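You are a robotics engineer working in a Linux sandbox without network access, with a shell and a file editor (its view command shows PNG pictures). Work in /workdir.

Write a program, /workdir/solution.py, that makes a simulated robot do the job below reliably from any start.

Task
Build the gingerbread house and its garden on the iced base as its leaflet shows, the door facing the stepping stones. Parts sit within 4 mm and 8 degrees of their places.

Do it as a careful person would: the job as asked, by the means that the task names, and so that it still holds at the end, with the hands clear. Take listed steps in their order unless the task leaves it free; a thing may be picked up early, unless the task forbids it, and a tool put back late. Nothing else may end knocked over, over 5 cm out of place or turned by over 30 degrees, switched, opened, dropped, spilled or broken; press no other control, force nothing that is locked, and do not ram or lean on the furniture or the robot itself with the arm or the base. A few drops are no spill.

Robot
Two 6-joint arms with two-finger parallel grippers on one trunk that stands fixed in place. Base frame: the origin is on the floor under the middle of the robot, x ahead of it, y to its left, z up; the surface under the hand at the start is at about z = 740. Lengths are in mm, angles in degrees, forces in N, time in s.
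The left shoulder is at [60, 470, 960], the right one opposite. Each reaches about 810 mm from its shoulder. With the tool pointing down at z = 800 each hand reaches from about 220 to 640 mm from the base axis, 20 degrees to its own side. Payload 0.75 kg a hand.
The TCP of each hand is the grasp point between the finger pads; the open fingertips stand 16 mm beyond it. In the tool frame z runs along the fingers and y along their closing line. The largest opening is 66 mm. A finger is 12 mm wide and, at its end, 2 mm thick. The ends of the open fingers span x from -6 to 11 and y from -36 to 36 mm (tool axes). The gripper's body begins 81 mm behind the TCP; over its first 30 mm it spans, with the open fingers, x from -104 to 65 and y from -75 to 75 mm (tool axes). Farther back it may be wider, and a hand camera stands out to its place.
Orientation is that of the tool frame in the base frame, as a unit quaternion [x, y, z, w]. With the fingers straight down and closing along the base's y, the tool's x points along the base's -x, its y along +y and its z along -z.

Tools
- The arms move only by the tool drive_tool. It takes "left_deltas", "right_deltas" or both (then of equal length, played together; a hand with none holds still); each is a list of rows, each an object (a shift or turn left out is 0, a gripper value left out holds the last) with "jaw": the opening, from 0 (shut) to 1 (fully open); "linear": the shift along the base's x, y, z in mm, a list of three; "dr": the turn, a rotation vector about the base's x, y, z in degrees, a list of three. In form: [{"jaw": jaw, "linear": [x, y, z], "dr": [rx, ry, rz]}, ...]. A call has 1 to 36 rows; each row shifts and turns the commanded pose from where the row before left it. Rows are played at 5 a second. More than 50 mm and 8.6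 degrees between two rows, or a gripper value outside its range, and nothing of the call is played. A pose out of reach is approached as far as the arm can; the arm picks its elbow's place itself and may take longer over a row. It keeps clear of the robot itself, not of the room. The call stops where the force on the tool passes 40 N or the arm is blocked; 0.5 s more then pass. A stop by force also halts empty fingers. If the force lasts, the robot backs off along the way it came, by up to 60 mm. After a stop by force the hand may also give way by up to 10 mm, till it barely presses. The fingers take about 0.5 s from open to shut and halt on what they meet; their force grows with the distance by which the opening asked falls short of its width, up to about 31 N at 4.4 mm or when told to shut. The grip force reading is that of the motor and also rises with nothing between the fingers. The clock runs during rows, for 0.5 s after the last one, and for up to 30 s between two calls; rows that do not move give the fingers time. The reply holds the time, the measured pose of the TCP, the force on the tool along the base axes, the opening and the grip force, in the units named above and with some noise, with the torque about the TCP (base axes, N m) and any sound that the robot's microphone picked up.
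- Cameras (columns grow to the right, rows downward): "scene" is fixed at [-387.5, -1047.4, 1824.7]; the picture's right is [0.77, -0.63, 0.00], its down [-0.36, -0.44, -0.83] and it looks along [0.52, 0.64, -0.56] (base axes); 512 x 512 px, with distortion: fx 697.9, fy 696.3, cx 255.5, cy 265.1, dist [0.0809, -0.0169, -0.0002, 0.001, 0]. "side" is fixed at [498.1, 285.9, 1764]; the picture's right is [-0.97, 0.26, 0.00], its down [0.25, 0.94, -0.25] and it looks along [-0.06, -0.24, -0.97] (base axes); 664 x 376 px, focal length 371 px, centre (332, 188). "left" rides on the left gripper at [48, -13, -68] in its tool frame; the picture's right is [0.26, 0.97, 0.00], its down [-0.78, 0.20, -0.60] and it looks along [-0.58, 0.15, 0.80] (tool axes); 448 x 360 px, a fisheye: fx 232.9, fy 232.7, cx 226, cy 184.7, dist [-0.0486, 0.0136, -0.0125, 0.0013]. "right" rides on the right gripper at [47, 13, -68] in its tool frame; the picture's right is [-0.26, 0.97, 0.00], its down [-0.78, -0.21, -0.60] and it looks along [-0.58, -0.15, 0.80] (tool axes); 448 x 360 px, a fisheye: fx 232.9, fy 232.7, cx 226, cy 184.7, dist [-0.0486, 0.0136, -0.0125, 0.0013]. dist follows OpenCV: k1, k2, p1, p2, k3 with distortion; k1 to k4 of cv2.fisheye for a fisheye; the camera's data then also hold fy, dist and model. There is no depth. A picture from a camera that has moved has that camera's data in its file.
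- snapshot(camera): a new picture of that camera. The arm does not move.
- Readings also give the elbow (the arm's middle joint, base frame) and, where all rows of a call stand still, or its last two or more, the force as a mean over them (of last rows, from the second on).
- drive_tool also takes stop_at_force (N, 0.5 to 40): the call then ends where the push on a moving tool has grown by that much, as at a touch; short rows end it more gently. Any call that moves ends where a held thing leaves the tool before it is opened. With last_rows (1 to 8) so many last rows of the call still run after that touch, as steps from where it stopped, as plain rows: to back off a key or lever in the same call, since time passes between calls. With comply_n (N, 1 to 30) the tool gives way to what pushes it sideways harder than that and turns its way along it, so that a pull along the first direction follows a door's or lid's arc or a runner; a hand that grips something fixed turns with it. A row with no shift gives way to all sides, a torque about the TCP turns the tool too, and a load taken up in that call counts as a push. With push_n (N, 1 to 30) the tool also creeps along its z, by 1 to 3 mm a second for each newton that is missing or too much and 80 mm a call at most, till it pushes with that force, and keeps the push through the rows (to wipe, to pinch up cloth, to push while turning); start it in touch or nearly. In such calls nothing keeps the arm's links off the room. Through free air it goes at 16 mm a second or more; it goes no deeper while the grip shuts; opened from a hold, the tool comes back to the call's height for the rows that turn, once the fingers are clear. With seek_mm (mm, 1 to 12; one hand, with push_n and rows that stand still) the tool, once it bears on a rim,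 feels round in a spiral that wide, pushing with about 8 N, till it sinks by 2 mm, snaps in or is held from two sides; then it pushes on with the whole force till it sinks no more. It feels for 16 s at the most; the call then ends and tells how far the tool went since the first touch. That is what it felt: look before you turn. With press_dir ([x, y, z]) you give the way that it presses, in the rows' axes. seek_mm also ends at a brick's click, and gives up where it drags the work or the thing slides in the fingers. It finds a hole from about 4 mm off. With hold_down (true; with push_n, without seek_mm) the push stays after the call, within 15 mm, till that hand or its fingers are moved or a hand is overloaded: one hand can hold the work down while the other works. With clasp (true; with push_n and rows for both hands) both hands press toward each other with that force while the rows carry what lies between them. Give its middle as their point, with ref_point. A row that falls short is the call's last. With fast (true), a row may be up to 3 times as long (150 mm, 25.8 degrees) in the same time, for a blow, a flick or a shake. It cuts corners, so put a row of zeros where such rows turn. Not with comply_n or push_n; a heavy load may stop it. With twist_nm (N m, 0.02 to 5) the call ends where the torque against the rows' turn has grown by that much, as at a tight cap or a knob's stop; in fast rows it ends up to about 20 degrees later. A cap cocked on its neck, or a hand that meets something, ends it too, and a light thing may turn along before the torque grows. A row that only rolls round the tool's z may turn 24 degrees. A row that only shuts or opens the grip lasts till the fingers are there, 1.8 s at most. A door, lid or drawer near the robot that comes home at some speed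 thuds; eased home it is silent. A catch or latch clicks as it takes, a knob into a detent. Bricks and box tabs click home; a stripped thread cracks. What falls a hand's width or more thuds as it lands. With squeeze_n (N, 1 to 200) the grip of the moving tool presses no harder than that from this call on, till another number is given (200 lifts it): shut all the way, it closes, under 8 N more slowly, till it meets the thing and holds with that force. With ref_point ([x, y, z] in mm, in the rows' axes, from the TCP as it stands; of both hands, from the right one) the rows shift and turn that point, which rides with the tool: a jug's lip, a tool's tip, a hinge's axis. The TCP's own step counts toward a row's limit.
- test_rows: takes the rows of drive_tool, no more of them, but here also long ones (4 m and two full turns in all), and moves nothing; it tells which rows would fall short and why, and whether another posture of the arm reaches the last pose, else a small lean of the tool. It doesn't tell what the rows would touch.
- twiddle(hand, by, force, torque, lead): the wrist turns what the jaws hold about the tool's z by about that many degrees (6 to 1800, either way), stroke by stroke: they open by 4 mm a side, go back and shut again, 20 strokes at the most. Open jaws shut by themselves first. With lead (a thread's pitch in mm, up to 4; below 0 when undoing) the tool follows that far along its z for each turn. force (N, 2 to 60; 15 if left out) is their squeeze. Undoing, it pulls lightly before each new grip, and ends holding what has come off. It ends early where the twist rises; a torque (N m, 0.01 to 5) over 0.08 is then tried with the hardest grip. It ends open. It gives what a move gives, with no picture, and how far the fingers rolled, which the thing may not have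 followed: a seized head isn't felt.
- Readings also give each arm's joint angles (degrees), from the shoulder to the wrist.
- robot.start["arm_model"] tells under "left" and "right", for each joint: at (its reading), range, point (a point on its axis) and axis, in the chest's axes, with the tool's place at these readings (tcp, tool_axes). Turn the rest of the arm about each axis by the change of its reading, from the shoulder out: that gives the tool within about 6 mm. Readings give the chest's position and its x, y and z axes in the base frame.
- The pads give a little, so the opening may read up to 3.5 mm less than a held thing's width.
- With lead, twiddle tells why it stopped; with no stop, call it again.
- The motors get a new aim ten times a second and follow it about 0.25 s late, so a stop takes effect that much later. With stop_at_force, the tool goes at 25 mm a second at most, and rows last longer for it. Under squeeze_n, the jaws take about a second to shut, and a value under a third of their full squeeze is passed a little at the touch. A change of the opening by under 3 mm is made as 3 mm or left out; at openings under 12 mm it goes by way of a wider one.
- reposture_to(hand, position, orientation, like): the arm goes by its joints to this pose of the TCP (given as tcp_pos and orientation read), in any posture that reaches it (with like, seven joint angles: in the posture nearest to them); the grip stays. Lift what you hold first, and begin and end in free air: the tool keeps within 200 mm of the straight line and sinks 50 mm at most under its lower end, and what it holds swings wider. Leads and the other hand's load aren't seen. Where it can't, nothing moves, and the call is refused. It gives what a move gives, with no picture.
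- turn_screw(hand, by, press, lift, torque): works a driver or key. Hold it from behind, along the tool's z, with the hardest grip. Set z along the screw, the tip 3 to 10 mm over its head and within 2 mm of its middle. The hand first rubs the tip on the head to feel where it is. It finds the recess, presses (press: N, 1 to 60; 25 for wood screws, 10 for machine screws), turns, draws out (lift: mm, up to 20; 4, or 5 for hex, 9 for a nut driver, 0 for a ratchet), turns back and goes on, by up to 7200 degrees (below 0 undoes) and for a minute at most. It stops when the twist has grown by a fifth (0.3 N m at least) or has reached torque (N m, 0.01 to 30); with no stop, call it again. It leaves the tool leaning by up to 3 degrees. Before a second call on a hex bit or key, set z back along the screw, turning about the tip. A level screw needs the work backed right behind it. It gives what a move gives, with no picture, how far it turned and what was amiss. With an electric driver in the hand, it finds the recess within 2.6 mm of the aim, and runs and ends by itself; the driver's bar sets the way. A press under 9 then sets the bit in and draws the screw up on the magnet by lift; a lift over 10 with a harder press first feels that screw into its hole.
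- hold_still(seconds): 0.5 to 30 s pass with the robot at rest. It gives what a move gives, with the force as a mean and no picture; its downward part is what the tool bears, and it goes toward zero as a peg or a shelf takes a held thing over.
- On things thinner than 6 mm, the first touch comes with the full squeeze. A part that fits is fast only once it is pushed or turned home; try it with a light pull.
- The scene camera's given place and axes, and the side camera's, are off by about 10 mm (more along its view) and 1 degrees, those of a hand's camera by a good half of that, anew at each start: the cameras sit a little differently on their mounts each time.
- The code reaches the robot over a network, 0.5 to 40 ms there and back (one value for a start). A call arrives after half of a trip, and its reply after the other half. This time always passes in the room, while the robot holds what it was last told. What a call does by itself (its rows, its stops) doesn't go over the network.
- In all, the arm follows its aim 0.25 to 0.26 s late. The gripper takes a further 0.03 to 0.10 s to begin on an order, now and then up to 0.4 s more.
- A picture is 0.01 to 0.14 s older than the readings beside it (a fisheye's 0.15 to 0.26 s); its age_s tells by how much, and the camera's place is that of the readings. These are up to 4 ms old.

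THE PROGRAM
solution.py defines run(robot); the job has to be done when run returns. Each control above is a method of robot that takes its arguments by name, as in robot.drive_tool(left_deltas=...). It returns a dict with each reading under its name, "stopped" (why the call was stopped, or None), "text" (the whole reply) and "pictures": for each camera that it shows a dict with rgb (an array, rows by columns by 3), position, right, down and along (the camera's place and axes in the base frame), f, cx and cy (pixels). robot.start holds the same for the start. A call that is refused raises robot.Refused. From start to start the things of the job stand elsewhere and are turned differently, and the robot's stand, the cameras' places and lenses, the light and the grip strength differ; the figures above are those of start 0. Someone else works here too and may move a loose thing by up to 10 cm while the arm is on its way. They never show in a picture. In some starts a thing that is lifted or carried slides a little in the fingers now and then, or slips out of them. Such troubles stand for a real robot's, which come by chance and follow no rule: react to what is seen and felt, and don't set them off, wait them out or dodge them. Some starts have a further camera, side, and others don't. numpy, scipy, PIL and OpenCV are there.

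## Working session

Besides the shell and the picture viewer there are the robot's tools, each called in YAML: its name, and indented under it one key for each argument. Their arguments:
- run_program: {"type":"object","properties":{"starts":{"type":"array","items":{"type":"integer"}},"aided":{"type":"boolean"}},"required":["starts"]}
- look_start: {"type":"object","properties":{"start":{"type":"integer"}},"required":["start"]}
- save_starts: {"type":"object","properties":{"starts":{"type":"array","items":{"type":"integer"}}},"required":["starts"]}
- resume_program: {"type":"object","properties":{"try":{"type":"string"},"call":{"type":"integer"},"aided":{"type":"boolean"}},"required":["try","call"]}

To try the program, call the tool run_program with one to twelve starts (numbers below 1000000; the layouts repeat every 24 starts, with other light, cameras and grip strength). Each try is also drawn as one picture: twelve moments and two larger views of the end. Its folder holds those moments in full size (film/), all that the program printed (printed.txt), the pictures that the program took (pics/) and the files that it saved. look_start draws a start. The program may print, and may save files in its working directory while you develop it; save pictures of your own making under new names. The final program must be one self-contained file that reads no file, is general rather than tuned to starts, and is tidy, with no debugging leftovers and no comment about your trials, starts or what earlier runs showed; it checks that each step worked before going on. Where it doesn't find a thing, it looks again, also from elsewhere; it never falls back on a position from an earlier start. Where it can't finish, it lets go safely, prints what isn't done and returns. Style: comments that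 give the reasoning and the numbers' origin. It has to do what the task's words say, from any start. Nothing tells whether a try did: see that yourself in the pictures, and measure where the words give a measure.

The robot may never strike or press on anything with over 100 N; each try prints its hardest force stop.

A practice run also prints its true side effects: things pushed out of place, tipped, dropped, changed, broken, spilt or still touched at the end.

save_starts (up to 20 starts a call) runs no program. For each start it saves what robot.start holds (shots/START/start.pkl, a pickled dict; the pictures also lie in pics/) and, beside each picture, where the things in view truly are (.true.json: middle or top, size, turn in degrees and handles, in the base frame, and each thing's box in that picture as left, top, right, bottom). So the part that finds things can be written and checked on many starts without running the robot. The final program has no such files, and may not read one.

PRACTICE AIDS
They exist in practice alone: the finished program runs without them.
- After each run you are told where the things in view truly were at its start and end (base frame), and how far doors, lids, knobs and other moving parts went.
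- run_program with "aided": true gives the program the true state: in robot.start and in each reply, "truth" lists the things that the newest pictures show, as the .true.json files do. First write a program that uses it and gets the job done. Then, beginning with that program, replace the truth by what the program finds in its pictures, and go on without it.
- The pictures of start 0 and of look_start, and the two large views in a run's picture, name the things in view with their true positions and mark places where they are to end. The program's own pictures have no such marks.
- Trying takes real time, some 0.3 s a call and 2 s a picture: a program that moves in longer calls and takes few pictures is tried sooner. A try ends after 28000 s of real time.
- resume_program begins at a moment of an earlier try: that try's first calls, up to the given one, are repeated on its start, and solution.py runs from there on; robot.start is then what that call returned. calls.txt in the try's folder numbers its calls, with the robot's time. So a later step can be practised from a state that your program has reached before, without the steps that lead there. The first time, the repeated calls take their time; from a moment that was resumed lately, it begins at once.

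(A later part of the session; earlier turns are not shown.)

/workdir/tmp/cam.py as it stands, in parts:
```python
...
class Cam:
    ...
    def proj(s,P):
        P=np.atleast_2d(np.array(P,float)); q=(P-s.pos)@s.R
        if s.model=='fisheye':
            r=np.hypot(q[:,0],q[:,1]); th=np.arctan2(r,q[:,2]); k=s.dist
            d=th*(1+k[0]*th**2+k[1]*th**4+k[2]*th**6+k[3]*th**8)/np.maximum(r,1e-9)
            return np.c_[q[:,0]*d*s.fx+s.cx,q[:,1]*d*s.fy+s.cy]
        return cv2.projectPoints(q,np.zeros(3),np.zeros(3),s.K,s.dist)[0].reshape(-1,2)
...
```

```bash
cd /workdir; python3 -c "
from PIL import Image
im=Image.open(f'runs/003_start0/pics/017_left.png'); im.resize((im.width*3,im.height*3),Image.LANCZOS).save(f'tmp/a.png')
print(Image.open('runs/003_start0/film/11_18s.png').size)
"
```

```text
(640, 400)
```

View /workdir/tmp/a.png

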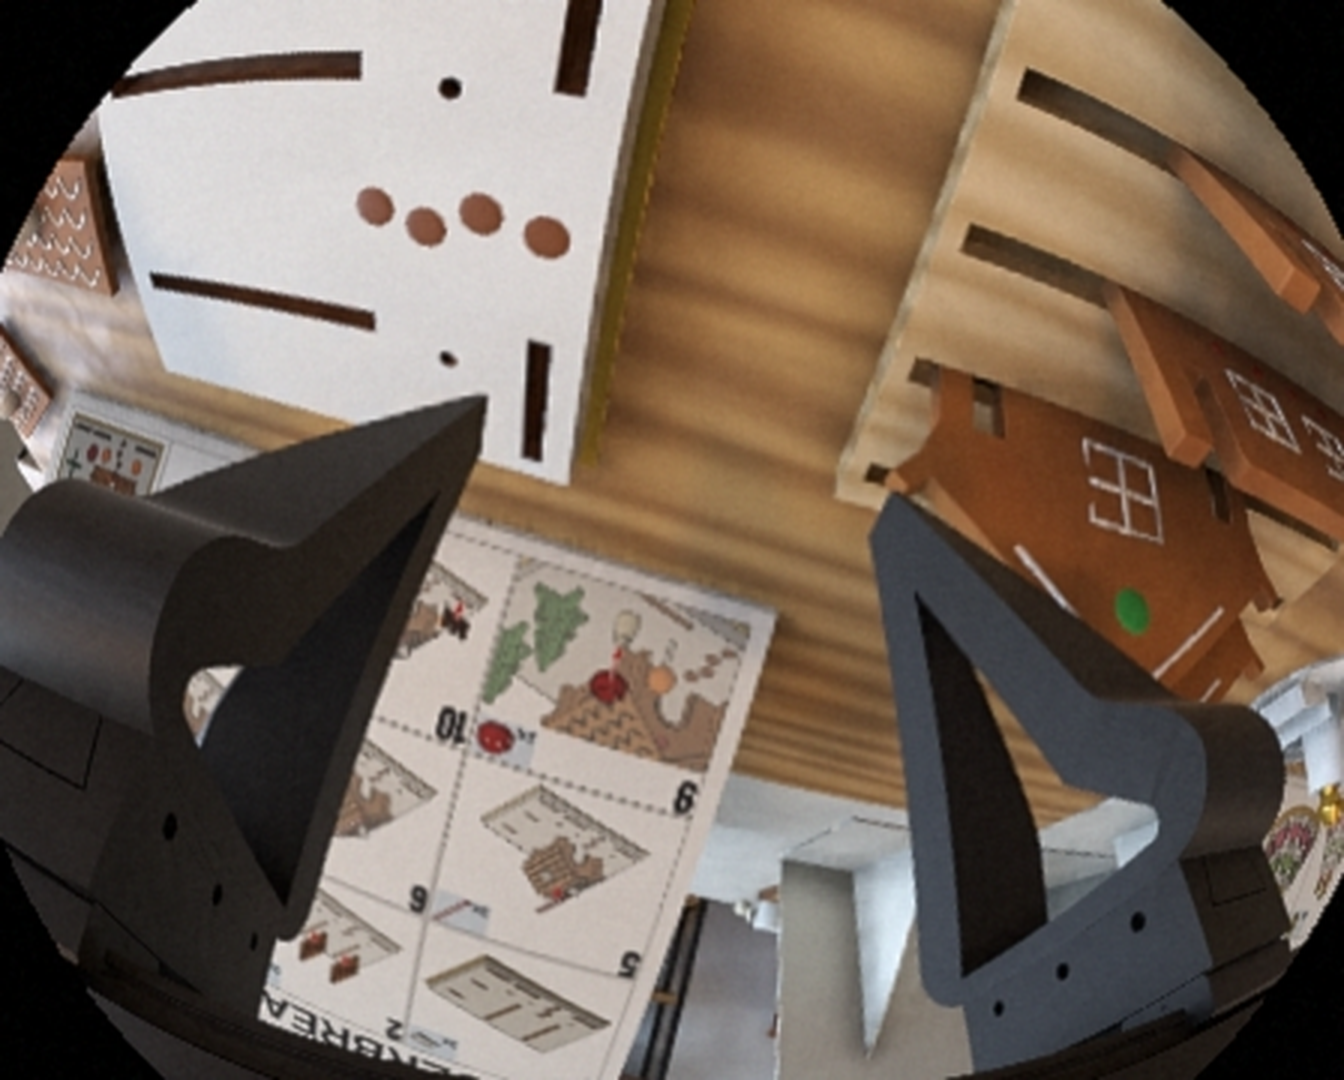

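```bash
cd /workdir; cat > tmp/kin.py <<'E'
import numpy as np, time
from scipy.spatial.transform import Rotation as Rot
SIDE={'left':-1.0,'right':1.0}
UP=np.array([60.,0,300]); FORE=300.; HAND=199.7
LIM=np.array([[-175,175],[-104,70],[2,178],[-175,175],[-105,126],[-175,175.]])
def rz(a): a=np.radians(a); c,s=np.cos(a),np.sin(a); return np.array([[c,-s,0],[s,c,0],[0,0,1.]])
def ry(a): a=np.radians(a); c,s=np.cos(a),np.sin(a); return np.array([[c,0,s],[0,1,0],[-s,0,c]])
def rx(a): a=np.radians(a); c,s=np.cos(a),np.sin(a); return np.array([[1,0,0],[0,c,-s],[0,s,c]])
DOWN=ry(180)
def sh(n): return np.array([60,-470*SIDE[n],960.])
def fk(n,q):
    s=SIDE[n]; A=rz(s*q[0]); e=sh(n)+A@ry(q[1])@UP; B=A@ry(q[1]+q[2]); w=e+B[:,2]*FORE
    R=B@rz(s*q[3])@ry(q[4])@rz(s*q[5]); return w+R[:,2]*HAND,R
def ik(n,p,R):
    s=SIDE[n]; w=np.array(p)-R[:,2]*HAND-sh(n); h=np.degrees(np.arctan2(w[1],w[0])); r=np.hypot(w[0],w[1]); d=np.linalg.norm(w); U=np.linalg.norm(UP)
    if d>U+FORE-.5: return None
    a=np.degrees(np.arctan2(r,w[2])-np.arccos((U*U+d*d-FORE**2)/(2*U*d))); bend=180-np.degrees(np.arccos((U*U+FORE**2-d*d)/(2*U*FORE)))
    off=np.degrees(np.arctan2(60,300)); q2=a-off; q3=bend+off
    M=(rz(h)@ry(q2+q3)).T@R
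    q5=np.degrees(np.arccos(np.clip(M[2,2],-1,1))); q4=np.degrees(np.arctan2(M[1,2],M[0,2])); q6=np.degrees(np.arctan2(M[2,1],-M[2,0]))
    return np.array([s*h,q2,q3,s*q4,q5,s*q6])
def ok(q,m=2): return q is not None and np.all(q>LIM[:,0]+m) and np.all(q<LIM[:,1]-m)
CAMP={'left':np.array([48,-13,-68.]),'right':np.array([47,13,-68.])}
CAMA={'left':np.array([-0.58,0.15,0.80]),'right':np.array([-0.58,-0.15,0.80])}
def tool(head,tilt,roll=0):
    return rz(head)@ry(180-tilt)@rz(roll)
class Arm:
    def __init__(s,robot,name):
        s.r=robot; s.n=name; s.last=robot.start
        s.p=np.array(s.last[name+'_tcp_pos'],float); s.R=Rot.from_quat(s.last[name+'_orientation']).as_matrix()
    def read(s):
        return np.array(s.last[s.n+'_tcp_pos']),Rot.from_quat(s.last[s.n+'_orientation']).as_matrix()
    def go(s,p,R,jaw=None,step=40,rest=2,**kw):
        p=np.array(p,float)
        d=p-s.p; w=Rot.from_matrix(R@s.R.T).as_rotvec(degrees=True)
        n=int(max(1,np.ceil(np.linalg.norm(d)/step),np.ceil(np.linalg.norm(w)/8)))
        row={'linear':list(d/n),'dr':list(w/n)}
        if jaw is not None: row['jaw']=jaw
        rows=[row]*n+[{'linear':[0,0,0]}]*rest
        s.last=s.r.drive_tool(**{s.n+'_deltas':rows},**kw)
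        s.p=p; s.R=R
        pm,Rm=s.read()
        e=Rot.from_matrix(Rm@R.T).as_rotvec(degrees=True)
        print(s.n,np.round(p,1),'err',np.round(pm-p,1),np.round(e,1),'F',s.last[s.n+'_contact_force'],'gap',s.last[s.n+'_finger_gap'],s.last['stopped'],s.last['t'])
        return s.last
    def snap(s):
        r=s.r.snapshot(camera=s.n); LOG.append({'hand':s.n,'pic':r['pictures'][s.n],'read':{k:v for k,v in s.last.items() if k not in('pictures','text')},'cmd':(s.p,s.R),'truth':r.get('truth')})
        import pickle; pickle.dump(LOG,open('log.pkl','wb'))
        return r['pictures'][s.n]
LOG=[]
E
cat > tmp/e1.py <<'E'
def run(robot):
    n=np.array([-0.85,0.03,0.53]); n/=np.linalg.norm(n)
    o=np.array([677,34,762.]); up=np.array([157,-5,245.]); up/=np.linalg.norm(up); lf=np.cross(up,n); lf*=np.sign(lf[1])
    for name,us in (('left',(150,50)),('right',(-150,-50))):
        A=Arm(robot,name); p0,R0=A.p.copy(),A.R.copy()
        for v in (215,130,45):
            for u in us:
                T=o+up*v+lf*u; best=None
                for head in range(-60,61,5):
                    for tilt in range(20,72,5):
                        R=tool(head,tilt); a=R@CAMA[name]
                        for dist in range(110,260,10):
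                            p=T-a*dist-R@CAMP[name]
                            pts=np.array([[0,36,16],[0,-36,16],[-104,75,-81],[-104,-75,-81],[65,75,-81],[65,-75,-81],[60,0,-60]])@R.T+p
                            if ok(ik(name,p,R),3) and ((pts-o)@n).min()>35 and pts[:,2].min()>(865 if name=='left' else 810):
                                sc=dist/max(0.05,-a@n)**.7
                                if best is None or sc<best[0]: best=(sc,p,R,head,tilt,dist)
                                break
                print(best[0],best[3:])
                if v==215 and u==us[0]: A.go(best[1]+[-120,0,60],best[2])
                A.go(best[1],best[2]); A.snap()
        A.go(A.p+[-100,0,100],A.R); A.go(p0,R0)
E
cat tmp/kin.py tmp/e1.py > solution.py; cd tmp; python3 -c "
from kin import *
p,R=fk('left',[39.8,11.7,84.2,-8.2,64,33.3]); print(p,Rot.from_matrix(R).as_quat(),ik('left',p,R))
p,R=fk('right',[51.51,14.25,83.87,.03,82.75,51.27]); print(p,Rot.from_matrix(R).as_quat(),ik('right',p,R))"
```

```text
[ 450.4011829   178.05148373 1025.0500575 ] [ 0.0752958   0.97944243 -0.04843209  0.18076891] [39.8 11.7 84.2 -8.2 64.  33.3]
[ 325.02694063 -136.52942112  993.94908164] [-0.00205932  0.99996903 -0.00577066 -0.00494033] [5.151e+01 1.425e+01 8.387e+01 3.000e-02 8.275e+01 5.127e+01]
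```

run_program:
  starts: [0]

```text
start 0: the program ran to its end; ended at 33 s after 30 calls; force stops 0; side effects: none; picture: runs/004_start0/film.png
truly, at the start (base frame, mm): iced base middle [505.0, 56.0, 749.0], turned 179.0 degrees; side wall middle [463.0, 319.0, 775.0], turned -86.0 degrees; footed tree half middle [378.0, 357.0, 779.0], turned -86.0 degrees; pointed tree half middle [385.0, 268.0, 782.0], turned -86.0 degrees; side wall middle [504.0, 322.0, 775.0], turned -86.0 degrees; footed tree half middle [426.0, 271.0, 779.0], turned -86.0 degrees; pointed tree half middle [419.0, 361.0, 782.0], turned -86.0 degrees; door gable middle [586.0, 329.0, 791.0], turned -86.0 degrees; window gable middle [545.0, 325.0, 791.0], turned -86.0 degrees; chocolate fence middle [336.0, 375.0, 764.0], turned -86.0 degrees; chocolate fence middle [341.0, 309.0, 764.0], turned -86.0 degrees; chocolate fence middle [346.0, 244.0, 764.0], turned -86.0 degrees; lollipop middle [394.0, -201.0, 776.0], turned -178.0 degrees; roof panel middle [557.0, -132.0, 755.0], turned -6.0 degrees; lollipop middle [552.0, -277.0, 747.0], turned 61.0 degrees; roof panel middle [700.0, -283.0, 755.0], turned -146.0 degrees
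truly, at the end (base frame, mm): iced base middle [505.0, 56.0, 749.0], turned 179.0 degrees; side wall middle [463.0, 319.0, 775.0], turned -86.0 degrees; footed tree half middle [378.0, 357.0, 779.0], turned -86.0 degrees; pointed tree half middle [385.0, 268.0, 782.0], turned -86.0 degrees; side wall middle [504.0, 322.0, 775.0], turned -86.0 degrees; footed tree half middle [426.0, 271.0, 779.0], turned -86.0 degrees; pointed tree half middle [419.0, 361.0, 782.0], turned -86.0 degrees; door gable middle [586.0, 329.0, 791.0], turned -86.0 degrees; window gable middle [545.0, 325.0, 791.0], turned -86.0 degrees; chocolate fence middle [336.0, 375.0, 764.0], turned -86.0 degrees; chocolate fence middle [341.0, 309.0, 764.0], turned -86.0 degrees; chocolate fence middle [346.0, 244.0, 764.0], turned -86.0 degrees; lollipop middle [394.0, -201.0, 776.0], turned -178.0 degrees; roof panel middle [557.0, -132.0, 755.0], turned -6.0 degrees; lollipop middle [552.0, -277.0, 747.0], turned 61.0 degrees; roof panel middle [700.0, -283.0, 755.0], turned -146.0 degrees
164.1726212953283 (-5, 50, 150)
left [ 612.6  176.4 1006.3] err [-1.4  2.3 -5.1] [ 0.4  1.  -0.4] F [-7.7, 5.7, -0.7] gap 66.0 None 2.5
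left [732.6 176.4 946.3] err [ 0.5  0.7 -8.2] [ 0.2  0.8 -0.5] F [-14.0, 8.5, 0.2] gap 66.0 None 4.2
192.53337675826467 (-15, 55, 170)
left [709.6  90.1 940.5] err [ -0.5  -3.1 -10. ] [ 0.4  0.8 -0.7] F [-7.9, 5.5, 1.5] gap 66.0 None 5.8
143.1361927490187 (-5, 35, 140)
left [699.3 178.3 888.2] err [ -4.1   2.2 -24.5] [ 0.6  1.6 -0.2] F [19.9, -10.1, -2.5] gap 66.0 None 7.5
159.2725336078723 (-15, 45, 150)
left [684.2  89.2 880.6] err [ -3.4   1.3 -11.7] [ 0.2  1.1 -0.5] F [0.6, -0.4, 1.5] gap 66.0 None 9.2
240.27045504980995 (-10, 20, 240)
left [576.3 182.7 885. ] err [  0.7  -1.1 -16.6] [ 0.1  1.  -0.1] F [11.7, -7.5, -2.6] gap 66.0 None 11.1
240.27045504980995 (-10, 20, 240)
left [572.8  82.8 885.1] err [-1.3 -1.9 -5.2] [-0.3  0.6 -0.7] F [-10.1, 7.1, -0.9] gap 66.0 None 12.8
left [472.8  82.8 985.1] err [ -0.2  -3.4 -10.8] [ 0.4  0.9 -0.4] F [9.9, -11.0, 1.3] gap 66.0 None 14.6
left [374.9 182.4 989.6] err [ 1.9 -1.8 -2.6] [ 0.2  0.3 -0.2] F [7.6, -6.9, 0.8] gap 66.0 None 16.3
175.79880143544378 (15, 50, 160)
right [ 592.2 -128.5 1006.7] err [-4.5 -0.9 -5.4] [-0.   1.   0.3] F [-6.1, -5.8, 0.4] gap 66.0 None 18.7
right [ 712.2 -128.5  946.7] err [-1.8 -0.9 -6.5] [-0.1  0.8  0.4] F [-14.0, -8.3, -1.9] gap 66.0 None 20.4
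220.81372565276953 (25, 60, 180)
right [699.7 -46.9 931.4] err [-2.5  1.7 -8.5] [-0.4  1.1  0.7] F [-11.4, -9.4, 2.1] gap 66.0 None 22.1
155.11735080028322 (20, 35, 150)
right [ 679.9 -130.6  891.3] err [ -0.5  -0.6 -14. ] [-0.   1.3  0.5] F [9.2, 5.8, 0.4] gap 66.0 None 24.2
188.896710041729 (20, 50, 170)
right [661.  -35.6 875.7] err [-3.3 -1.2 -6. ] [-0.2  1.   0.8] F [-10.8, -10.1, 2.2] gap 66.0 None 26.0
150.28120352027634 (10, 25, 150)
right [ 637.1 -117.4  830.3] err [-2.7 -0.6 -2.7] [0.1 0.5 0.3] F [-2.6, -2.0, 0.6] gap 66.0 None 27.9
178.24090198748462 (25, 35, 170)
right [620.6 -39.8 826.1] err [ -4.6  -2.3 -16. ] [-0.4  1.4  0.4] F [10.1, 8.9, -1.9] gap 66.0 None 29.5
right [520.6 -39.8 926.1] err [ -0.8   1.6 -17.1] [-0.6  1.5  0.5] F [9.3, 9.6, -2.0] gap 66.0 None 31.3
right [ 324.9 -136.9  994. ] err [ 4.9  3.4 -5.4] [-0.5  0.2 -0.2] F [5.8, 8.1, 0.0] gap 66.0 None 33.4
```

```bash
cd /workdir/tmp; python3 - <<'E'
from cam import *
log=pickle.load(open('../runs/004_start0/log.pkl','rb'))
n=np.array([-0.85,0.03,0.53]); n/=np.linalg.norm(n)
o=np.array([677,34,762.]); up=np.array([157,-5,245.]); up/=np.linalg.norm(up); lf=np.cross(up,n); lf*=np.sign(lf[1])
ims=[];k=0
for us in ((150,50),(-150,-50)):
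  for v in (215,130,45):
    for u in us:
        c=Cam(log[k]['pic']); im=log[k]['pic']['rgb']; k+=1
        a,b=np.meshgrid(np.linspace(u+70,u-70,490),np.linspace(v+75,v-45,420))
        P=o+a[...,None]*lf+b[...,None]*up
        m=c.proj(P.reshape(-1,3)).reshape(420,490,2).astype(np.float32)
        ims.append((v,u,cv2.remap(im,m[...,0],m[...,1],cv2.INTER_CUBIC)))
ims.sort(key=lambda t:(-t[0],-t[1]))
W=np.vstack([np.hstack([t[2] for t in ims[i*4:i*4+4]]) for i in range(3)])
cv2.imwrite('a.png',W[...,::-1])
E
```

```text
(no output)
```

View /workdir/tmp/a.png

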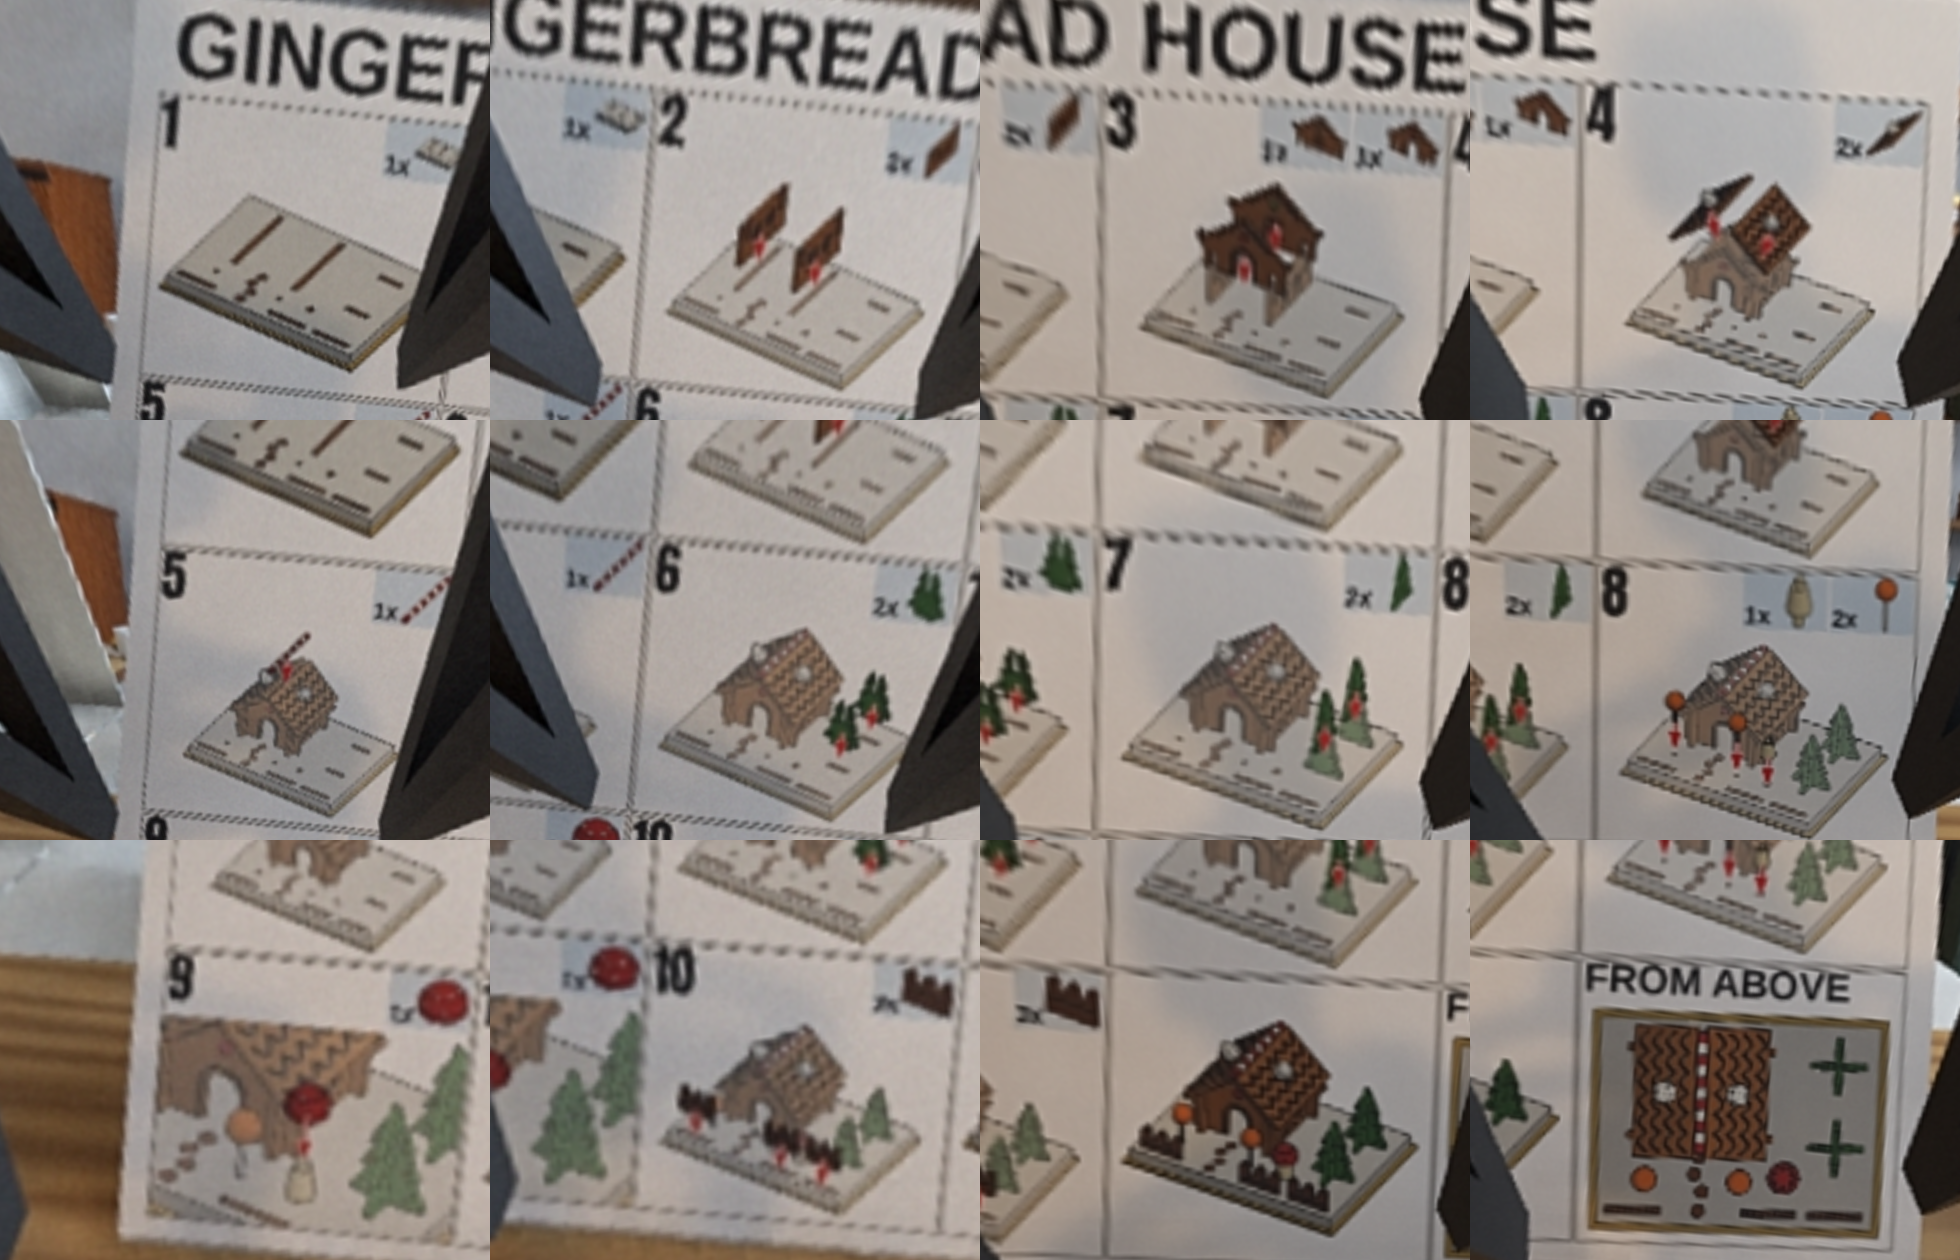

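```bash
cd /workdir
cat > tmp/e2.py <<'E'
def run(robot):
    rng=np.random.default_rng(1)
    B=[t for t in robot.start['truth'] if t['name']=='iced base'][0]
    for name in ('left','right'):
        A=Arm(robot,name); p0,R0=A.p.copy(),A.R.copy()
        O=Arm(robot,'right' if name=='left' else 'left'); o0=O.p.copy()
        O.go([330,-300*SIDE[O.n],1000],O.R)
        k=0
        while k<24:
            T=np.array(B['centre'])+[rng.uniform(-110,110),rng.uniform(-80,80),9]
            d=T-sh(name); h=np.degrees(np.arctan2(d[1],d[0]))
            R=tool(h+rng.uniform(-35,35),rng.uniform(-5,40),rng.uniform(-130,130))
            a=R@(CAMA[name]+[0.25,0,0.2]); a/=np.linalg.norm(a)
            p=T-a*rng.uniform(130,230)-R@CAMP[name]
            pts=np.array([[0,36,16],[0,-36,16],[-104,75,-81],[-104,-75,-81],[65,75,-81],[65,-75,-81],[70,0,-55]])@R.T+p
            if not ok(ik(name,p,R),5) or pts[:,2].min()<810 or pts[:,0].max()>680 or (pts[:,1].max()>200 and pts[:,2].min()<875): continue
            good=True
            for f in np.linspace(0,1,12):
                Ri=Rot.from_rotvec(Rot.from_matrix(R@A.R.T).as_rotvec()*f).as_matrix()@A.R; pi=A.p+(p-A.p)*f
                pts=np.array([[0,36,16],[0,-36,16],[-104,75,-81],[-104,-75,-81],[65,75,-81],[65,-75,-81],[70,0,-55]])@Ri.T+pi
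                if not ok(ik(name,pi,Ri),3) or pts[:,2].min()<805 or pts[:,0].max()>690 or (pts[:,1].max()>200 and pts[:,2].min()<870): good=False
            if not good or abs(ik(name,p,R)[5]-ik(name,A.p,A.R)[5])>120: continue
            A.go(p,R,rest=3); A.snap(); k+=1
        A.go(A.p+[-60,0,80],A.R); A.go(p0,tool(SIDE[name]*45,0)); O.go(o0,O.R)
        robot.start.update({k:v for k,v in O.last.items() if k.startswith(('left','right'))})
E
cat tmp/kin.py tmp/e2.py > solution.py
```

```text
(no output)
```

run_program:
  starts: [0,9,10]
  aided: true

```text
start 0: the program ran to its end; ended at 143 s after 104 calls; force stops 0; side effects: none; picture: runs/005_start0/film.png
truly, at the start (base frame, mm): iced base middle [505.0, 56.0, 749.0], turned 179.0 degrees; side wall middle [463.0, 319.0, 775.0], turned -86.0 degrees; footed tree half middle [378.0, 357.0, 779.0], turned -86.0 degrees; pointed tree half middle [385.0, 268.0, 782.0], turned -86.0 degrees; side wall middle [504.0, 322.0, 775.0], turned -86.0 degrees; footed tree half middle [426.0, 271.0, 779.0], turned -86.0 degrees; pointed tree half middle [419.0, 361.0, 782.0], turned -86.0 degrees; door gable middle [586.0, 329.0, 791.0], turned -86.0 degrees; window gable middle [545.0, 325.0, 791.0], turned -86.0 degrees; chocolate fence middle [336.0, 375.0, 764.0], turned -86.0 degrees; chocolate fence middle [341.0, 309.0, 764.0], turned -86.0 degrees; chocolate fence middle [346.0, 244.0, 764.0], turned -86.0 degrees; lollipop middle [394.0, -201.0, 776.0], turned -178.0 degrees; roof panel middle [557.0, -132.0, 755.0], turned -6.0 degrees; lollipop middle [552.0, -277.0, 747.0], turned 61.0 degrees; roof panel middle [700.0, -283.0, 755.0], turned -146.0 degrees
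truly, at the end (base frame, mm): iced base middle [505.0, 56.0, 749.0], turned 179.0 degrees; side wall middle [463.0, 319.0, 775.0], turned -86.0 degrees; footed tree half middle [378.0, 357.0, 779.0], turned -86.0 degrees; pointed tree half middle [385.0, 268.0, 782.0], turned -86.0 degrees; side wall middle [504.0, 322.0, 775.0], turned -86.0 degrees; footed tree half middle [426.0, 271.0, 779.0], turned -86.0 degrees; pointed tree half middle [419.0, 361.0, 782.0], turned -86.0 degrees; door gable middle [586.0, 329.0, 791.0], turned -86.0 degrees; window gable middle [545.0, 325.0, 791.0], turned -86.0 degrees; chocolate fence middle [336.0, 375.0, 764.0], turned -86.0 degrees; chocolate fence middle [341.0, 309.0, 764.0], turned -86.0 degrees; chocolate fence middle [346.0, 244.0, 764.0], turned -86.0 degrees; lollipop middle [394.0, -201.0, 776.0], turned -178.0 degrees; roof panel middle [557.0, -132.0, 755.0], turned -6.0 degrees; lollipop middle [552.0, -277.0, 747.0], turned 61.0 degrees; roof panel middle [700.0, -283.0, 755.0], turned -146.0 degrees
  68.7 864. ] err [-0.3 -4.6 -7.5] [-0.2  0.6 -0.1] F [-9.4, -10.3, 1.0] gap 66.0 None 85.6
right [429.  -35.5 891.4] err [ -1.3  -1.6 -18.3] [-0.8  1.6 -0.4] F [8.8, 9.4, -2.3] gap 66.0 None 88.2
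right [399.9  46.6 881.3] err [-2.2 -0.7 -6.7] [-0.1  0.9  0.2] F [-6.9, -11.2, -1.3] gap 66.0 None 90.0
right [400.   66.4 902.7] err [ 1.4 -1.9 -5.4] [-0.9 -0.4 -0.3] F [-7.7, -13.0, -0.9] gap 66.0 None 93.3
right [380.5  35.9 864.1] err [ -2.2  -3.6 -20.2] [-1.1  1.   0.1] F [4.7, 9.6, -2.7] gap 66.0 None 96.3
right [459.5  33.2 844.5] err [-2.4 -3.4 -5.6] [-0.3  1.5  0.5] F [-7.3, -6.8, 0.8] gap 66.0 None 99.5
right [434.5   8.4 860.9] err [  0.   -5.4 -20.5] [-2.4  2.3  0.3] F [6.6, 6.9, -2.8] gap 66.0 None 102.7
right [402.1 -79.8 867. ] err [ -0.6   0.2 -12.8] [-1.8  2.2  0.4] F [5.7, 6.0, -4.1] gap 66.0 None 104.5
right [385.6 -62.1 860.9] err [ 0.7 -1.1 -0.9] [-0.6  1.1  1. ] F [-0.6, -0.3, 2.7] gap 66.0 None 106.7
right [570.3 -75.  874.8] err [-0.8 -1.6 -8.2] [-1.6  1.5 -0.3] F [-13.4, -7.4, 0.4] gap 66.0 None 109.9
right [387.3 -38.6 878.7] err [ -1.   -4.2 -17.3] [-1.3  2.1  0. ] F [7.6, 9.9, -2.7] gap 66.0 None 113.1
right [437.8  -7.7 850.1] err [-0.8 -2.3 -3.4] [-1.   1.5  0.3] F [1.3, 3.1, 1.5] gap 66.0 None 115.3
right [501.3 -55.4 896.4] err [-1.6 -3.1 -6. ] [-1.   2.1 -0.1] F [-9.6, -8.6, -1.7] gap 66.0 None 117.1
right [ 536.3 -106.9  860. ] err [ -2.5  -1.4 -18.8] [-0.2  2.3  0.5] F [9.6, 6.4, -3.6] gap 66.0 None 120.3
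right [458.7 -30.7 846.7] err [-2.1 -1.9 -4.8] [-0.3  1.9  0.1] F [-5.6, -7.3, 1.4] gap 66.0 None 123.1
right [390.1 -12.5 835.8] err [ 0.7 -1.5 -5.4] [-0.8  1.7 -0.2] F [-4.8, -7.9, 0.6] gap 66.0 None 125.1
right [379.  -45.2 849.3] err [ -0.4  -4.2 -14.1] [-0.6  1.5  0.3] F [6.1, 6.3, -2.5] gap 66.0 None 129.1
right [389.   19.3 837.8] err [-1.3 -5.  -3. ] [0.1 0.3 0.2] F [-3.3, -7.1, 1.7] gap 66.0 None 130.9
right [481.3  45.4 864.4] err [-0.4 -1.  -6. ] [0.3 0.9 0.4] F [-3.7, -5.6, 1.3] gap 66.0 None 133.1
right [513.  -27.5 843.9] err [  0.8  -3.2 -16.2] [-0.6  1.8 -0.1] F [-0.2, 0.0, -2.6] gap 66.0 None 134.9
right [440.9  51.4 881. ] err [-0.4 -1.2 -6.8] [-0.1  0.3  0.4] F [-8.9, -13.6, -0.4] gap 66.0 None 137.5
right [380.9  51.4 961. ] err [  0.9   1.  -21.7] [-1.1  0.8  0.3] F [10.1, 15.2, 0.2] gap 66.0 None 139.1
right [ 323.6 -136.6  995.5] err [ 1.8 -1.8 -7.6] [-0.1  1.4 -0.1] F [4.3, 4.3, -0.7] gap 66.0 None 141.4
left [375.6 181.9 984.1] err [0.1 2.1 2.9] [-0.4 -0.2  0.2] F [-5.4, 5.3, -3.7] gap 66.0 None 143.2

start 9: the program ran to its end; ended at 142 s after 104 calls; force stops 0; side effects: none; picture: runs/005_start9/film.png
truly, at the start (base frame, mm): iced base middle [447.0, -7.0, 749.0], turned 178.0 degrees; side wall middle [533.0, 222.0, 775.0], turned -88.0 degrees; footed tree half middle [449.0, 264.0, 779.0], turned -88.0 degrees; pointed tree half middle [452.0, 174.0, 782.0], turned -88.0 degrees; side wall middle [574.0, 223.0, 775.0], turned -88.0 degrees; footed tree half middle [493.0, 175.0, 779.0], turned -88.0 degrees; pointed tree half middle [490.0, 265.0, 782.0], turned -88.0 degrees; door gable middle [656.0, 226.0, 791.0], turned -88.0 degrees; window gable middle [615.0, 224.0, 791.0], turned -88.0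 degrees; chocolate fence middle [408.0, 283.0, 764.0], turned -88.0 degrees; chocolate fence middle [410.0, 218.0, 764.0], turned -88.0 degrees; chocolate fence middle [412.0, 152.0, 764.0], turned -88.0 degrees; lollipop middle [309.0, -244.0, 747.0], turned 160.0 degrees; roof panel middle [561.0, -233.0, 755.0], turned 1.0 degrees; lollipop middle [383.0, -214.0, 747.0], turned 15.0 degrees; roof panel middle [687.0, -319.0, 755.0], turned 160.0 degrees
truly, at the end (base frame, mm): iced base middle [447.0, -7.0, 749.0], turned 178.0 degrees; side wall middle [533.0, 222.0, 775.0], turned -88.0 degrees; footed tree half middle [449.0, 264.0, 779.0], turned -88.0 degrees; pointed tree half middle [452.0, 174.0, 782.0], turned -88.0 degrees; side wall middle [574.0, 223.0, 775.0], turned -88.0 degrees; footed tree half middle [493.0, 175.0, 779.0], turned -88.0 degrees; pointed tree half middle [490.0, 265.0, 782.0], turned -88.0 degrees; door gable middle [656.0, 226.0, 791.0], turned -88.0 degrees; window gable middle [615.0, 224.0, 791.0], turned -88.0 degrees; chocolate fence middle [408.0, 283.0, 764.0], turned -88.0 degrees; chocolate fence middle [410.0, 218.0, 764.0], turned -88.0 degrees; chocolate fence middle [412.0, 152.0, 764.0], turned -88.0 degrees; lollipop middle [309.0, -244.0, 747.0], turned 160.0 degrees; roof panel middle [561.0, -233.0, 755.0], turned 1.0 degrees; lollipop middle [383.0, -214.0, 747.0], turned 15.0 degrees; roof panel middle [687.0, -319.0, 755.0], turned 160.0 degrees
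  -2.1 -17.1] [-1.3  2.3  0.5] F [8.8, 8.8, -3.9] gap 66.0 None 85.5
right [384.7 -37.6 851.2] err [ 0.7 -3.1 -3.3] [-0.6  1.4 -0.1] F [-8.4, -10.1, 0.1] gap 66.0 None 87.7
right [ 287.8 -106.1  878.9] err [  2.1  -1.3 -10. ] [-0.9  1.5  0.2] F [5.2, 7.5, -1.6] gap 66.0 None 89.8
right [398.3 -40.6 862. ] err [ 0.9 -1.7 -4.6] [-0.1  0.2  0.3] F [-7.6, -9.1, 0.2] gap 66.0 None 92.6
right [476.2   2.3 881.8] err [-1.6 -1.8 -7.1] [-0.1  1.  -0. ] F [-12.3, -13.1, -1.0] gap 66.0 None 94.7
right [339.8 -35.1 855.2] err [  0.4  -2.8 -12.5] [-1.2  0.9  0.2] F [6.1, 9.9, -3.6] gap 66.0 None 96.7
right [508.7  28.  858. ] err [-0.5 -2.  -8.8] [-0.1  0.3 -0.3] F [-13.6, -13.1, 0.5] gap 66.0 None 98.8
right [378.1 -99.7 890.9] err [  0.3  -1.  -12.3] [-1.4  2.3 -0.4] F [9.2, 11.1, -1.1] gap 66.0 None 103.2
right [428.4 -78.9 827.5] err [ 1.4 -0.7 -2.1] [0.3 0.7 0.1] F [2.7, 2.6, 1.3] gap 66.0 None 106.5
right [478.4 -23.3 844.6] err [-1.1  0.4 -7.2] [-0.   1.  -0.2] F [-12.8, -13.0, 0.7] gap 66.0 None 108.1
right [464.1   5.6 864. ] err [ -1.   -2.3 -20.7] [-1.2  1.3  0. ] F [8.2, 8.9, -4.0] gap 66.0 None 110.9
right [522.7 -55.7 827.7] err [-2.3  0.1 -4.8] [ 0.1  1.6 -0. ] F [-13.6, -11.6, 0.3] gap 66.0 None 114.2
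right [371.1 -98.5 891.4] err [  0.2  -1.  -10.7] [-0.7  1.4  0.1] F [8.0, 7.8, -1.6] gap 66.0 None 116.4
right [470.3 -49.  888.4] err [-0.6 -0.2 -6.3] [-0.4  0.   0.4] F [-11.3, -10.9, -1.7] gap 66.0 None 118.9
right [342.4 -17.2 881.3] err [  1.4  -3.  -15.1] [-1.1  1.2  0. ] F [7.7, 10.9, -1.8] gap 66.0 None 121.3
right [341.9   2.6 902.7] err [ 1.3 -2.3 -5.5] [-1.  -0.1 -0. ] F [-5.0, -9.6, -0.2] gap 66.0 None 124.6
right [322.9 -28.  864.1] err [ -0.3  -1.8 -14.4] [-1.1  0.7  0.2] F [4.5, 10.0, -2.9] gap 66.0 None 127.5
right [399.4 -40.2 846.9] err [ 0.4 -4.8 -2.7] [ 0.   0.1 -0.2] F [-7.6, -9.4, -0.3] gap 66.0 None 129.1
right [411.    4.6 880.9] err [ 1.7 -3.  -5.4] [-0.4  0.4 -0.1] F [-9.0, -11.3, -0.5] gap 66.0 None 130.6
right [354.7  26.7 904.9] err [ 1.4 -0.6 -5.2] [-0.6 -0.4  0.1] F [-8.0, -14.8, -2.2] gap 66.0 None 133.2
right [497.9 -71.1 845.9] err [  1.1  -4.1 -15.8] [-0.7  0.6 -0.4] F [8.1, 7.1, -1.4] gap 66.0 None 135.3
right [437.9 -71.1 925.9] err [  2.5  -0.7 -15.7] [-0.7  0.7  0. ] F [8.3, 7.6, -1.7] gap 66.0 None 136.9
right [ 305.7 -172.9 1069. ] err [  5.1   2.8 -11. ] [-0.7  1.7 -0.3] F [3.0, 1.6, -4.2] gap 66.0 None 139.4
left [ 274.    89.8 1065.3] err [-3.6  4.6  5.7] [-0.5 -0.   0. ] F [-5.4, 8.9, -5.2] gap 66.0 None 141.5

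start 10: the program ran to its end; ended at 146 s after 104 calls; force stops 0; side effects: none; picture: runs/005_start10/film.png
truly, at the start (base frame, mm): iced base middle [509.0, -70.0, 749.0], turned -90.0 degrees; side wall middle [487.0, 214.0, 775.0], turned -95.0 degrees; footed tree half middle [409.0, 265.0, 779.0], turned -95.0 degrees; pointed tree half middle [402.0, 176.0, 782.0], turned -95.0 degrees; side wall middle [528.0, 210.0, 775.0], turned -95.0 degrees; footed tree half middle [443.0, 172.0, 779.0], turned -95.0 degrees; pointed tree half middle [450.0, 262.0, 782.0], turned -95.0 degrees; door gable middle [610.0, 204.0, 791.0], turned -95.0 degrees; window gable middle [569.0, 207.0, 791.0], turned -95.0 degrees; chocolate fence middle [370.0, 290.0, 764.0], turned -95.0 degrees; chocolate fence middle [365.0, 224.0, 764.0], turned -95.0 degrees; chocolate fence middle [360.0, 158.0, 764.0], turned -95.0 degrees; lollipop middle [277.0, 54.0, 747.0], turned 119.0 degrees; roof panel middle [552.0, -299.0, 755.0], turned 4.0 degrees; lollipop middle [642.0, -230.0, 747.0], turned 161.0 degrees; roof panel middle [758.0, -384.0, 755.0], turned -39.0 degrees
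truly, at the end (base frame, mm): iced base middle [509.0, -70.0, 749.0], turned -90.0 degrees; side wall middle [487.0, 214.0, 775.0], turned -95.0 degrees; footed tree half middle [409.0, 265.0, 779.0], turned -95.0 degrees; pointed tree half middle [402.0, 176.0, 782.0], turned -95.0 degrees; side wall middle [528.0, 210.0, 775.0], turned -95.0 degrees; footed tree half middle [443.0, 172.0, 779.0], turned -95.0 degrees; pointed tree half middle [450.0, 262.0, 782.0], turned -95.0 degrees; door gable middle [610.0, 204.0, 791.0], turned -95.0 degrees; window gable middle [569.0, 207.0, 791.0], turned -95.0 degrees; chocolate fence middle [370.0, 290.0, 764.0], turned -95.0 degrees; chocolate fence middle [365.0, 224.0, 764.0], turned -95.0 degrees; chocolate fence middle [360.0, 158.0, 764.0], turned -95.0 degrees; lollipop middle [277.0, 54.0, 747.0], turned 119.0 degrees; roof panel middle [552.0, -299.0, 755.0], turned 4.0 degrees; lollipop middle [642.0, -230.0, 747.0], turned 161.0 degrees; roof panel middle [758.0, -384.0, 755.0], turned -39.0 degrees
1.8 0.6] F [7.6, 2.7, -4.1] gap 66.0 None 84.7
right [538.  -66.9 833. ] err [-3.4  1.9 -3.5] [-0.3  0.4  0.3] F [-12.5, -10.3, 0.6] gap 66.0 None 87.5
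right [ 441.2 -161.4  866.9] err [ -3.3   2.9 -10.5] [-1.7  0.9 -0.1] F [7.2, 6.9, -3.2] gap 66.0 None 90.7
right [519.5 -99.6 889.4] err [-2.9  1.6 -4.7] [ 0.2  0.7 -0.2] F [-9.3, -8.3, -1.4] gap 66.0 None 94.5
right [ 457.7 -148.3  846.7] err [ -2.8   1.8 -11.9] [-0.6  2.5  0.1] F [7.2, 6.8, -3.2] gap 66.0 None 97.7
right [ 390.3 -135.9  835.8] err [ -3.9  -1.1 -10.2] [-1.4  2.4 -0. ] F [1.5, 1.4, -3.4] gap 66.0 None 99.7
right [506.5 -98.3 852.5] err [-3.2  1.3 -5.2] [-0.1  1.7  0.2] F [-13.1, -10.4, -0.2] gap 66.0 None 101.9
right [ 376.  -164.3  849.3] err [-3.8  2.1 -7.3] [-0.2  0.9  0.2] F [4.5, 3.9, -4.1] gap 66.0 None 105.1
right [538.  -73.9 854.7] err [-5.4  2.6 -3.3] [-0.1  1.4  0.2] F [-10.2, -7.7, 0.9] gap 66.0 None 108.0
right [482.4 -68.6 864.4] err [ -3.5   0.  -17.5] [-0.9  1.3  0.5] F [7.6, 8.3, -3.3] gap 66.0 None 110.8
right [ 513.  -148.7  843.9] err [-3.5 -0.1 -8.2] [ 0.1  1.4 -0.2] F [-5.2, -3.1, -1.5] gap 66.0 None 112.6
right [444.2 -68.3 881. ] err [ -3.8   1.  -12. ] [-1.   0.5  0. ] F [-4.3, -4.4, -1.8] gap 66.0 None 115.2
right [421.1 -63.7 870.8] err [-2.5  2.8 -3.9] [-1.2 -0.4  0.3] F [-8.6, -9.8, -0.3] gap 66.0 None 117.8
right [ 532.2 -129.4  861.6] err [ -3.9   0.7 -18.8] [-1.1  1.1 -0.4] F [9.8, 8.3, -2.7] gap 66.0 None 120.2
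right [442.1 -79.1 876.4] err [ -2.1   2.3 -13.3] [-0.9  1.2 -0.2] F [7.8, 7.9, -2.0] gap 66.0 None 122.6
right [ 494.2 -106.6  873.3] err [-4.2  2.4 -3.4] [-0.4 -0.  -0.1] F [-6.0, -7.5, 0.6] gap 66.0 None 125.2
right [427.  -40.2 885.1] err [ -1.6   2.4 -15.3] [-1.5  0.8 -0.7] F [6.3, 8.9, -2.2] gap 66.0 None 127.8
right [476.4 -73.  880.7] err [-4.9  3.6 -3.2] [ 0.2  0.7 -0.2] F [-7.8, -7.2, -1.2] gap 66.0 None 131.2
right [ 400.8 -173.   881.6] err [-1.8  2.9 -7.9] [-0.2  1.6 -0.1] F [5.3, 4.1, -3.1] gap 66.0 None 133.4
right [ 494.  -132.4  856.9] err [-3.1  3.5 -3. ] [-0.6 -0.   0.2] F [-9.2, -7.2, 0.4] gap 66.0 None 137.4
right [ 383.6 -130.3  838. ] err [ -2.3   1.4 -10.6] [-0.8  1.6 -0.4] F [6.3, 6.7, -2.7] gap 66.0 None 141.0
right [ 323.6 -130.3  918. ] err [ 0.5  3.5 -6.7] [-0.4  1.  -0.1] F [5.5, 7.5, -2.4] gap 66.0 None 142.6
right [ 373.6 -187.8 1010.1] err [-1.4  3.1  0.3] [ 0.2  0.7 -0.5] F [-5.8, -6.1, -2.5] gap 66.0 None 144.2
left [ 363.7  206.1 1014. ] err [-2.3 -0.8  7.8] [-1.  -0.6 -0.1] F [-6.3, 5.3, -4.1] gap 66.0 None 145.7
```

```bash
cd /workdir; ls -la --time-style=full-iso runs/*/log.pkl runs/*/solution.py
```

```text
-rw-r--r-- 1 agent agent     1745 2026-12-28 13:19:28.215094626 +0000 runs/003_start0/solution.py
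-rw-r--r-- 1 agent agent  5827734 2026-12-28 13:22:19.806944977 +0000 runs/004_start0/log.pkl
-rw-r--r-- 1 agent agent     4337 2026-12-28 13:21:52.495034393 +0000 runs/004_start0/solution.py
-rw-r--r-- 1 agent agent 23533914 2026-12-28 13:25:13.777144971 +0000 runs/005_start0/log.pkl
-rw-r--r-- 1 agent agent     4715 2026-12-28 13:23:20.338782223 +0000 runs/005_start0/solution.py
-rw-r--r-- 1 agent agent 23533914 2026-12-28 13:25:14.937145020 +0000 runs/005_start10/log.pkl
-rw-r--r-- 1 agent agent     4715 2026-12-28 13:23:19.595587002 +0000 runs/005_start10/solution.py
-rw-r--r-- 1 agent agent 23533914 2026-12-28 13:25:12.441144915 +0000 runs/005_start9/log.pkl
-rw-r--r-- 1 agent agent     4715 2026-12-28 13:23:18.313782745 +0000 runs/005_start9/solution.py
```

```bash
cd /workdir/tmp; python3 - <<'E'
from cam import *
from kin import rz
ims=[]
for s in (8,4):
    d=pickle.load(open(f'../shots/{s}/start.pkl','rb'))['pictures']
    B=[t for t in json.load(open(f'../shots/{s}/pics/000_scene.true.json'))['things'] if t['name']=='iced base'][0]
    c=Cam(d['scene'])
    a,b=np.meshgrid(np.arange(-160,160,1/3),np.arange(130,-130,-1/3))
    P=np.stack([a,b,a*0+9],-1)@rz(B['yaw']).T+B['centre']
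    m=c.proj(P.reshape(-1,3)).reshape(*a.shape,2).astype(np.float32)
    ims.append(cv2.remap(d['scene']['rgb'],m[...,0],m[...,1],cv2.INTER_CUBIC))
log=pickle.load(open('../runs/005_start9/log.pkl','rb'))
W=np.vstack([np.hstack([log[i*4+j+(0 if i==0 else 24)]['pic']['rgb'] for j in range(4)]) for i in range(2)])
W=np.vstack([np.hstack(ims),np.pad(W,((0,0),(0,1920-W.shape[1]),(0,0)))])
cv2.imwrite('a.png',W[...,::-1])
E
```

```text
(no output)
```

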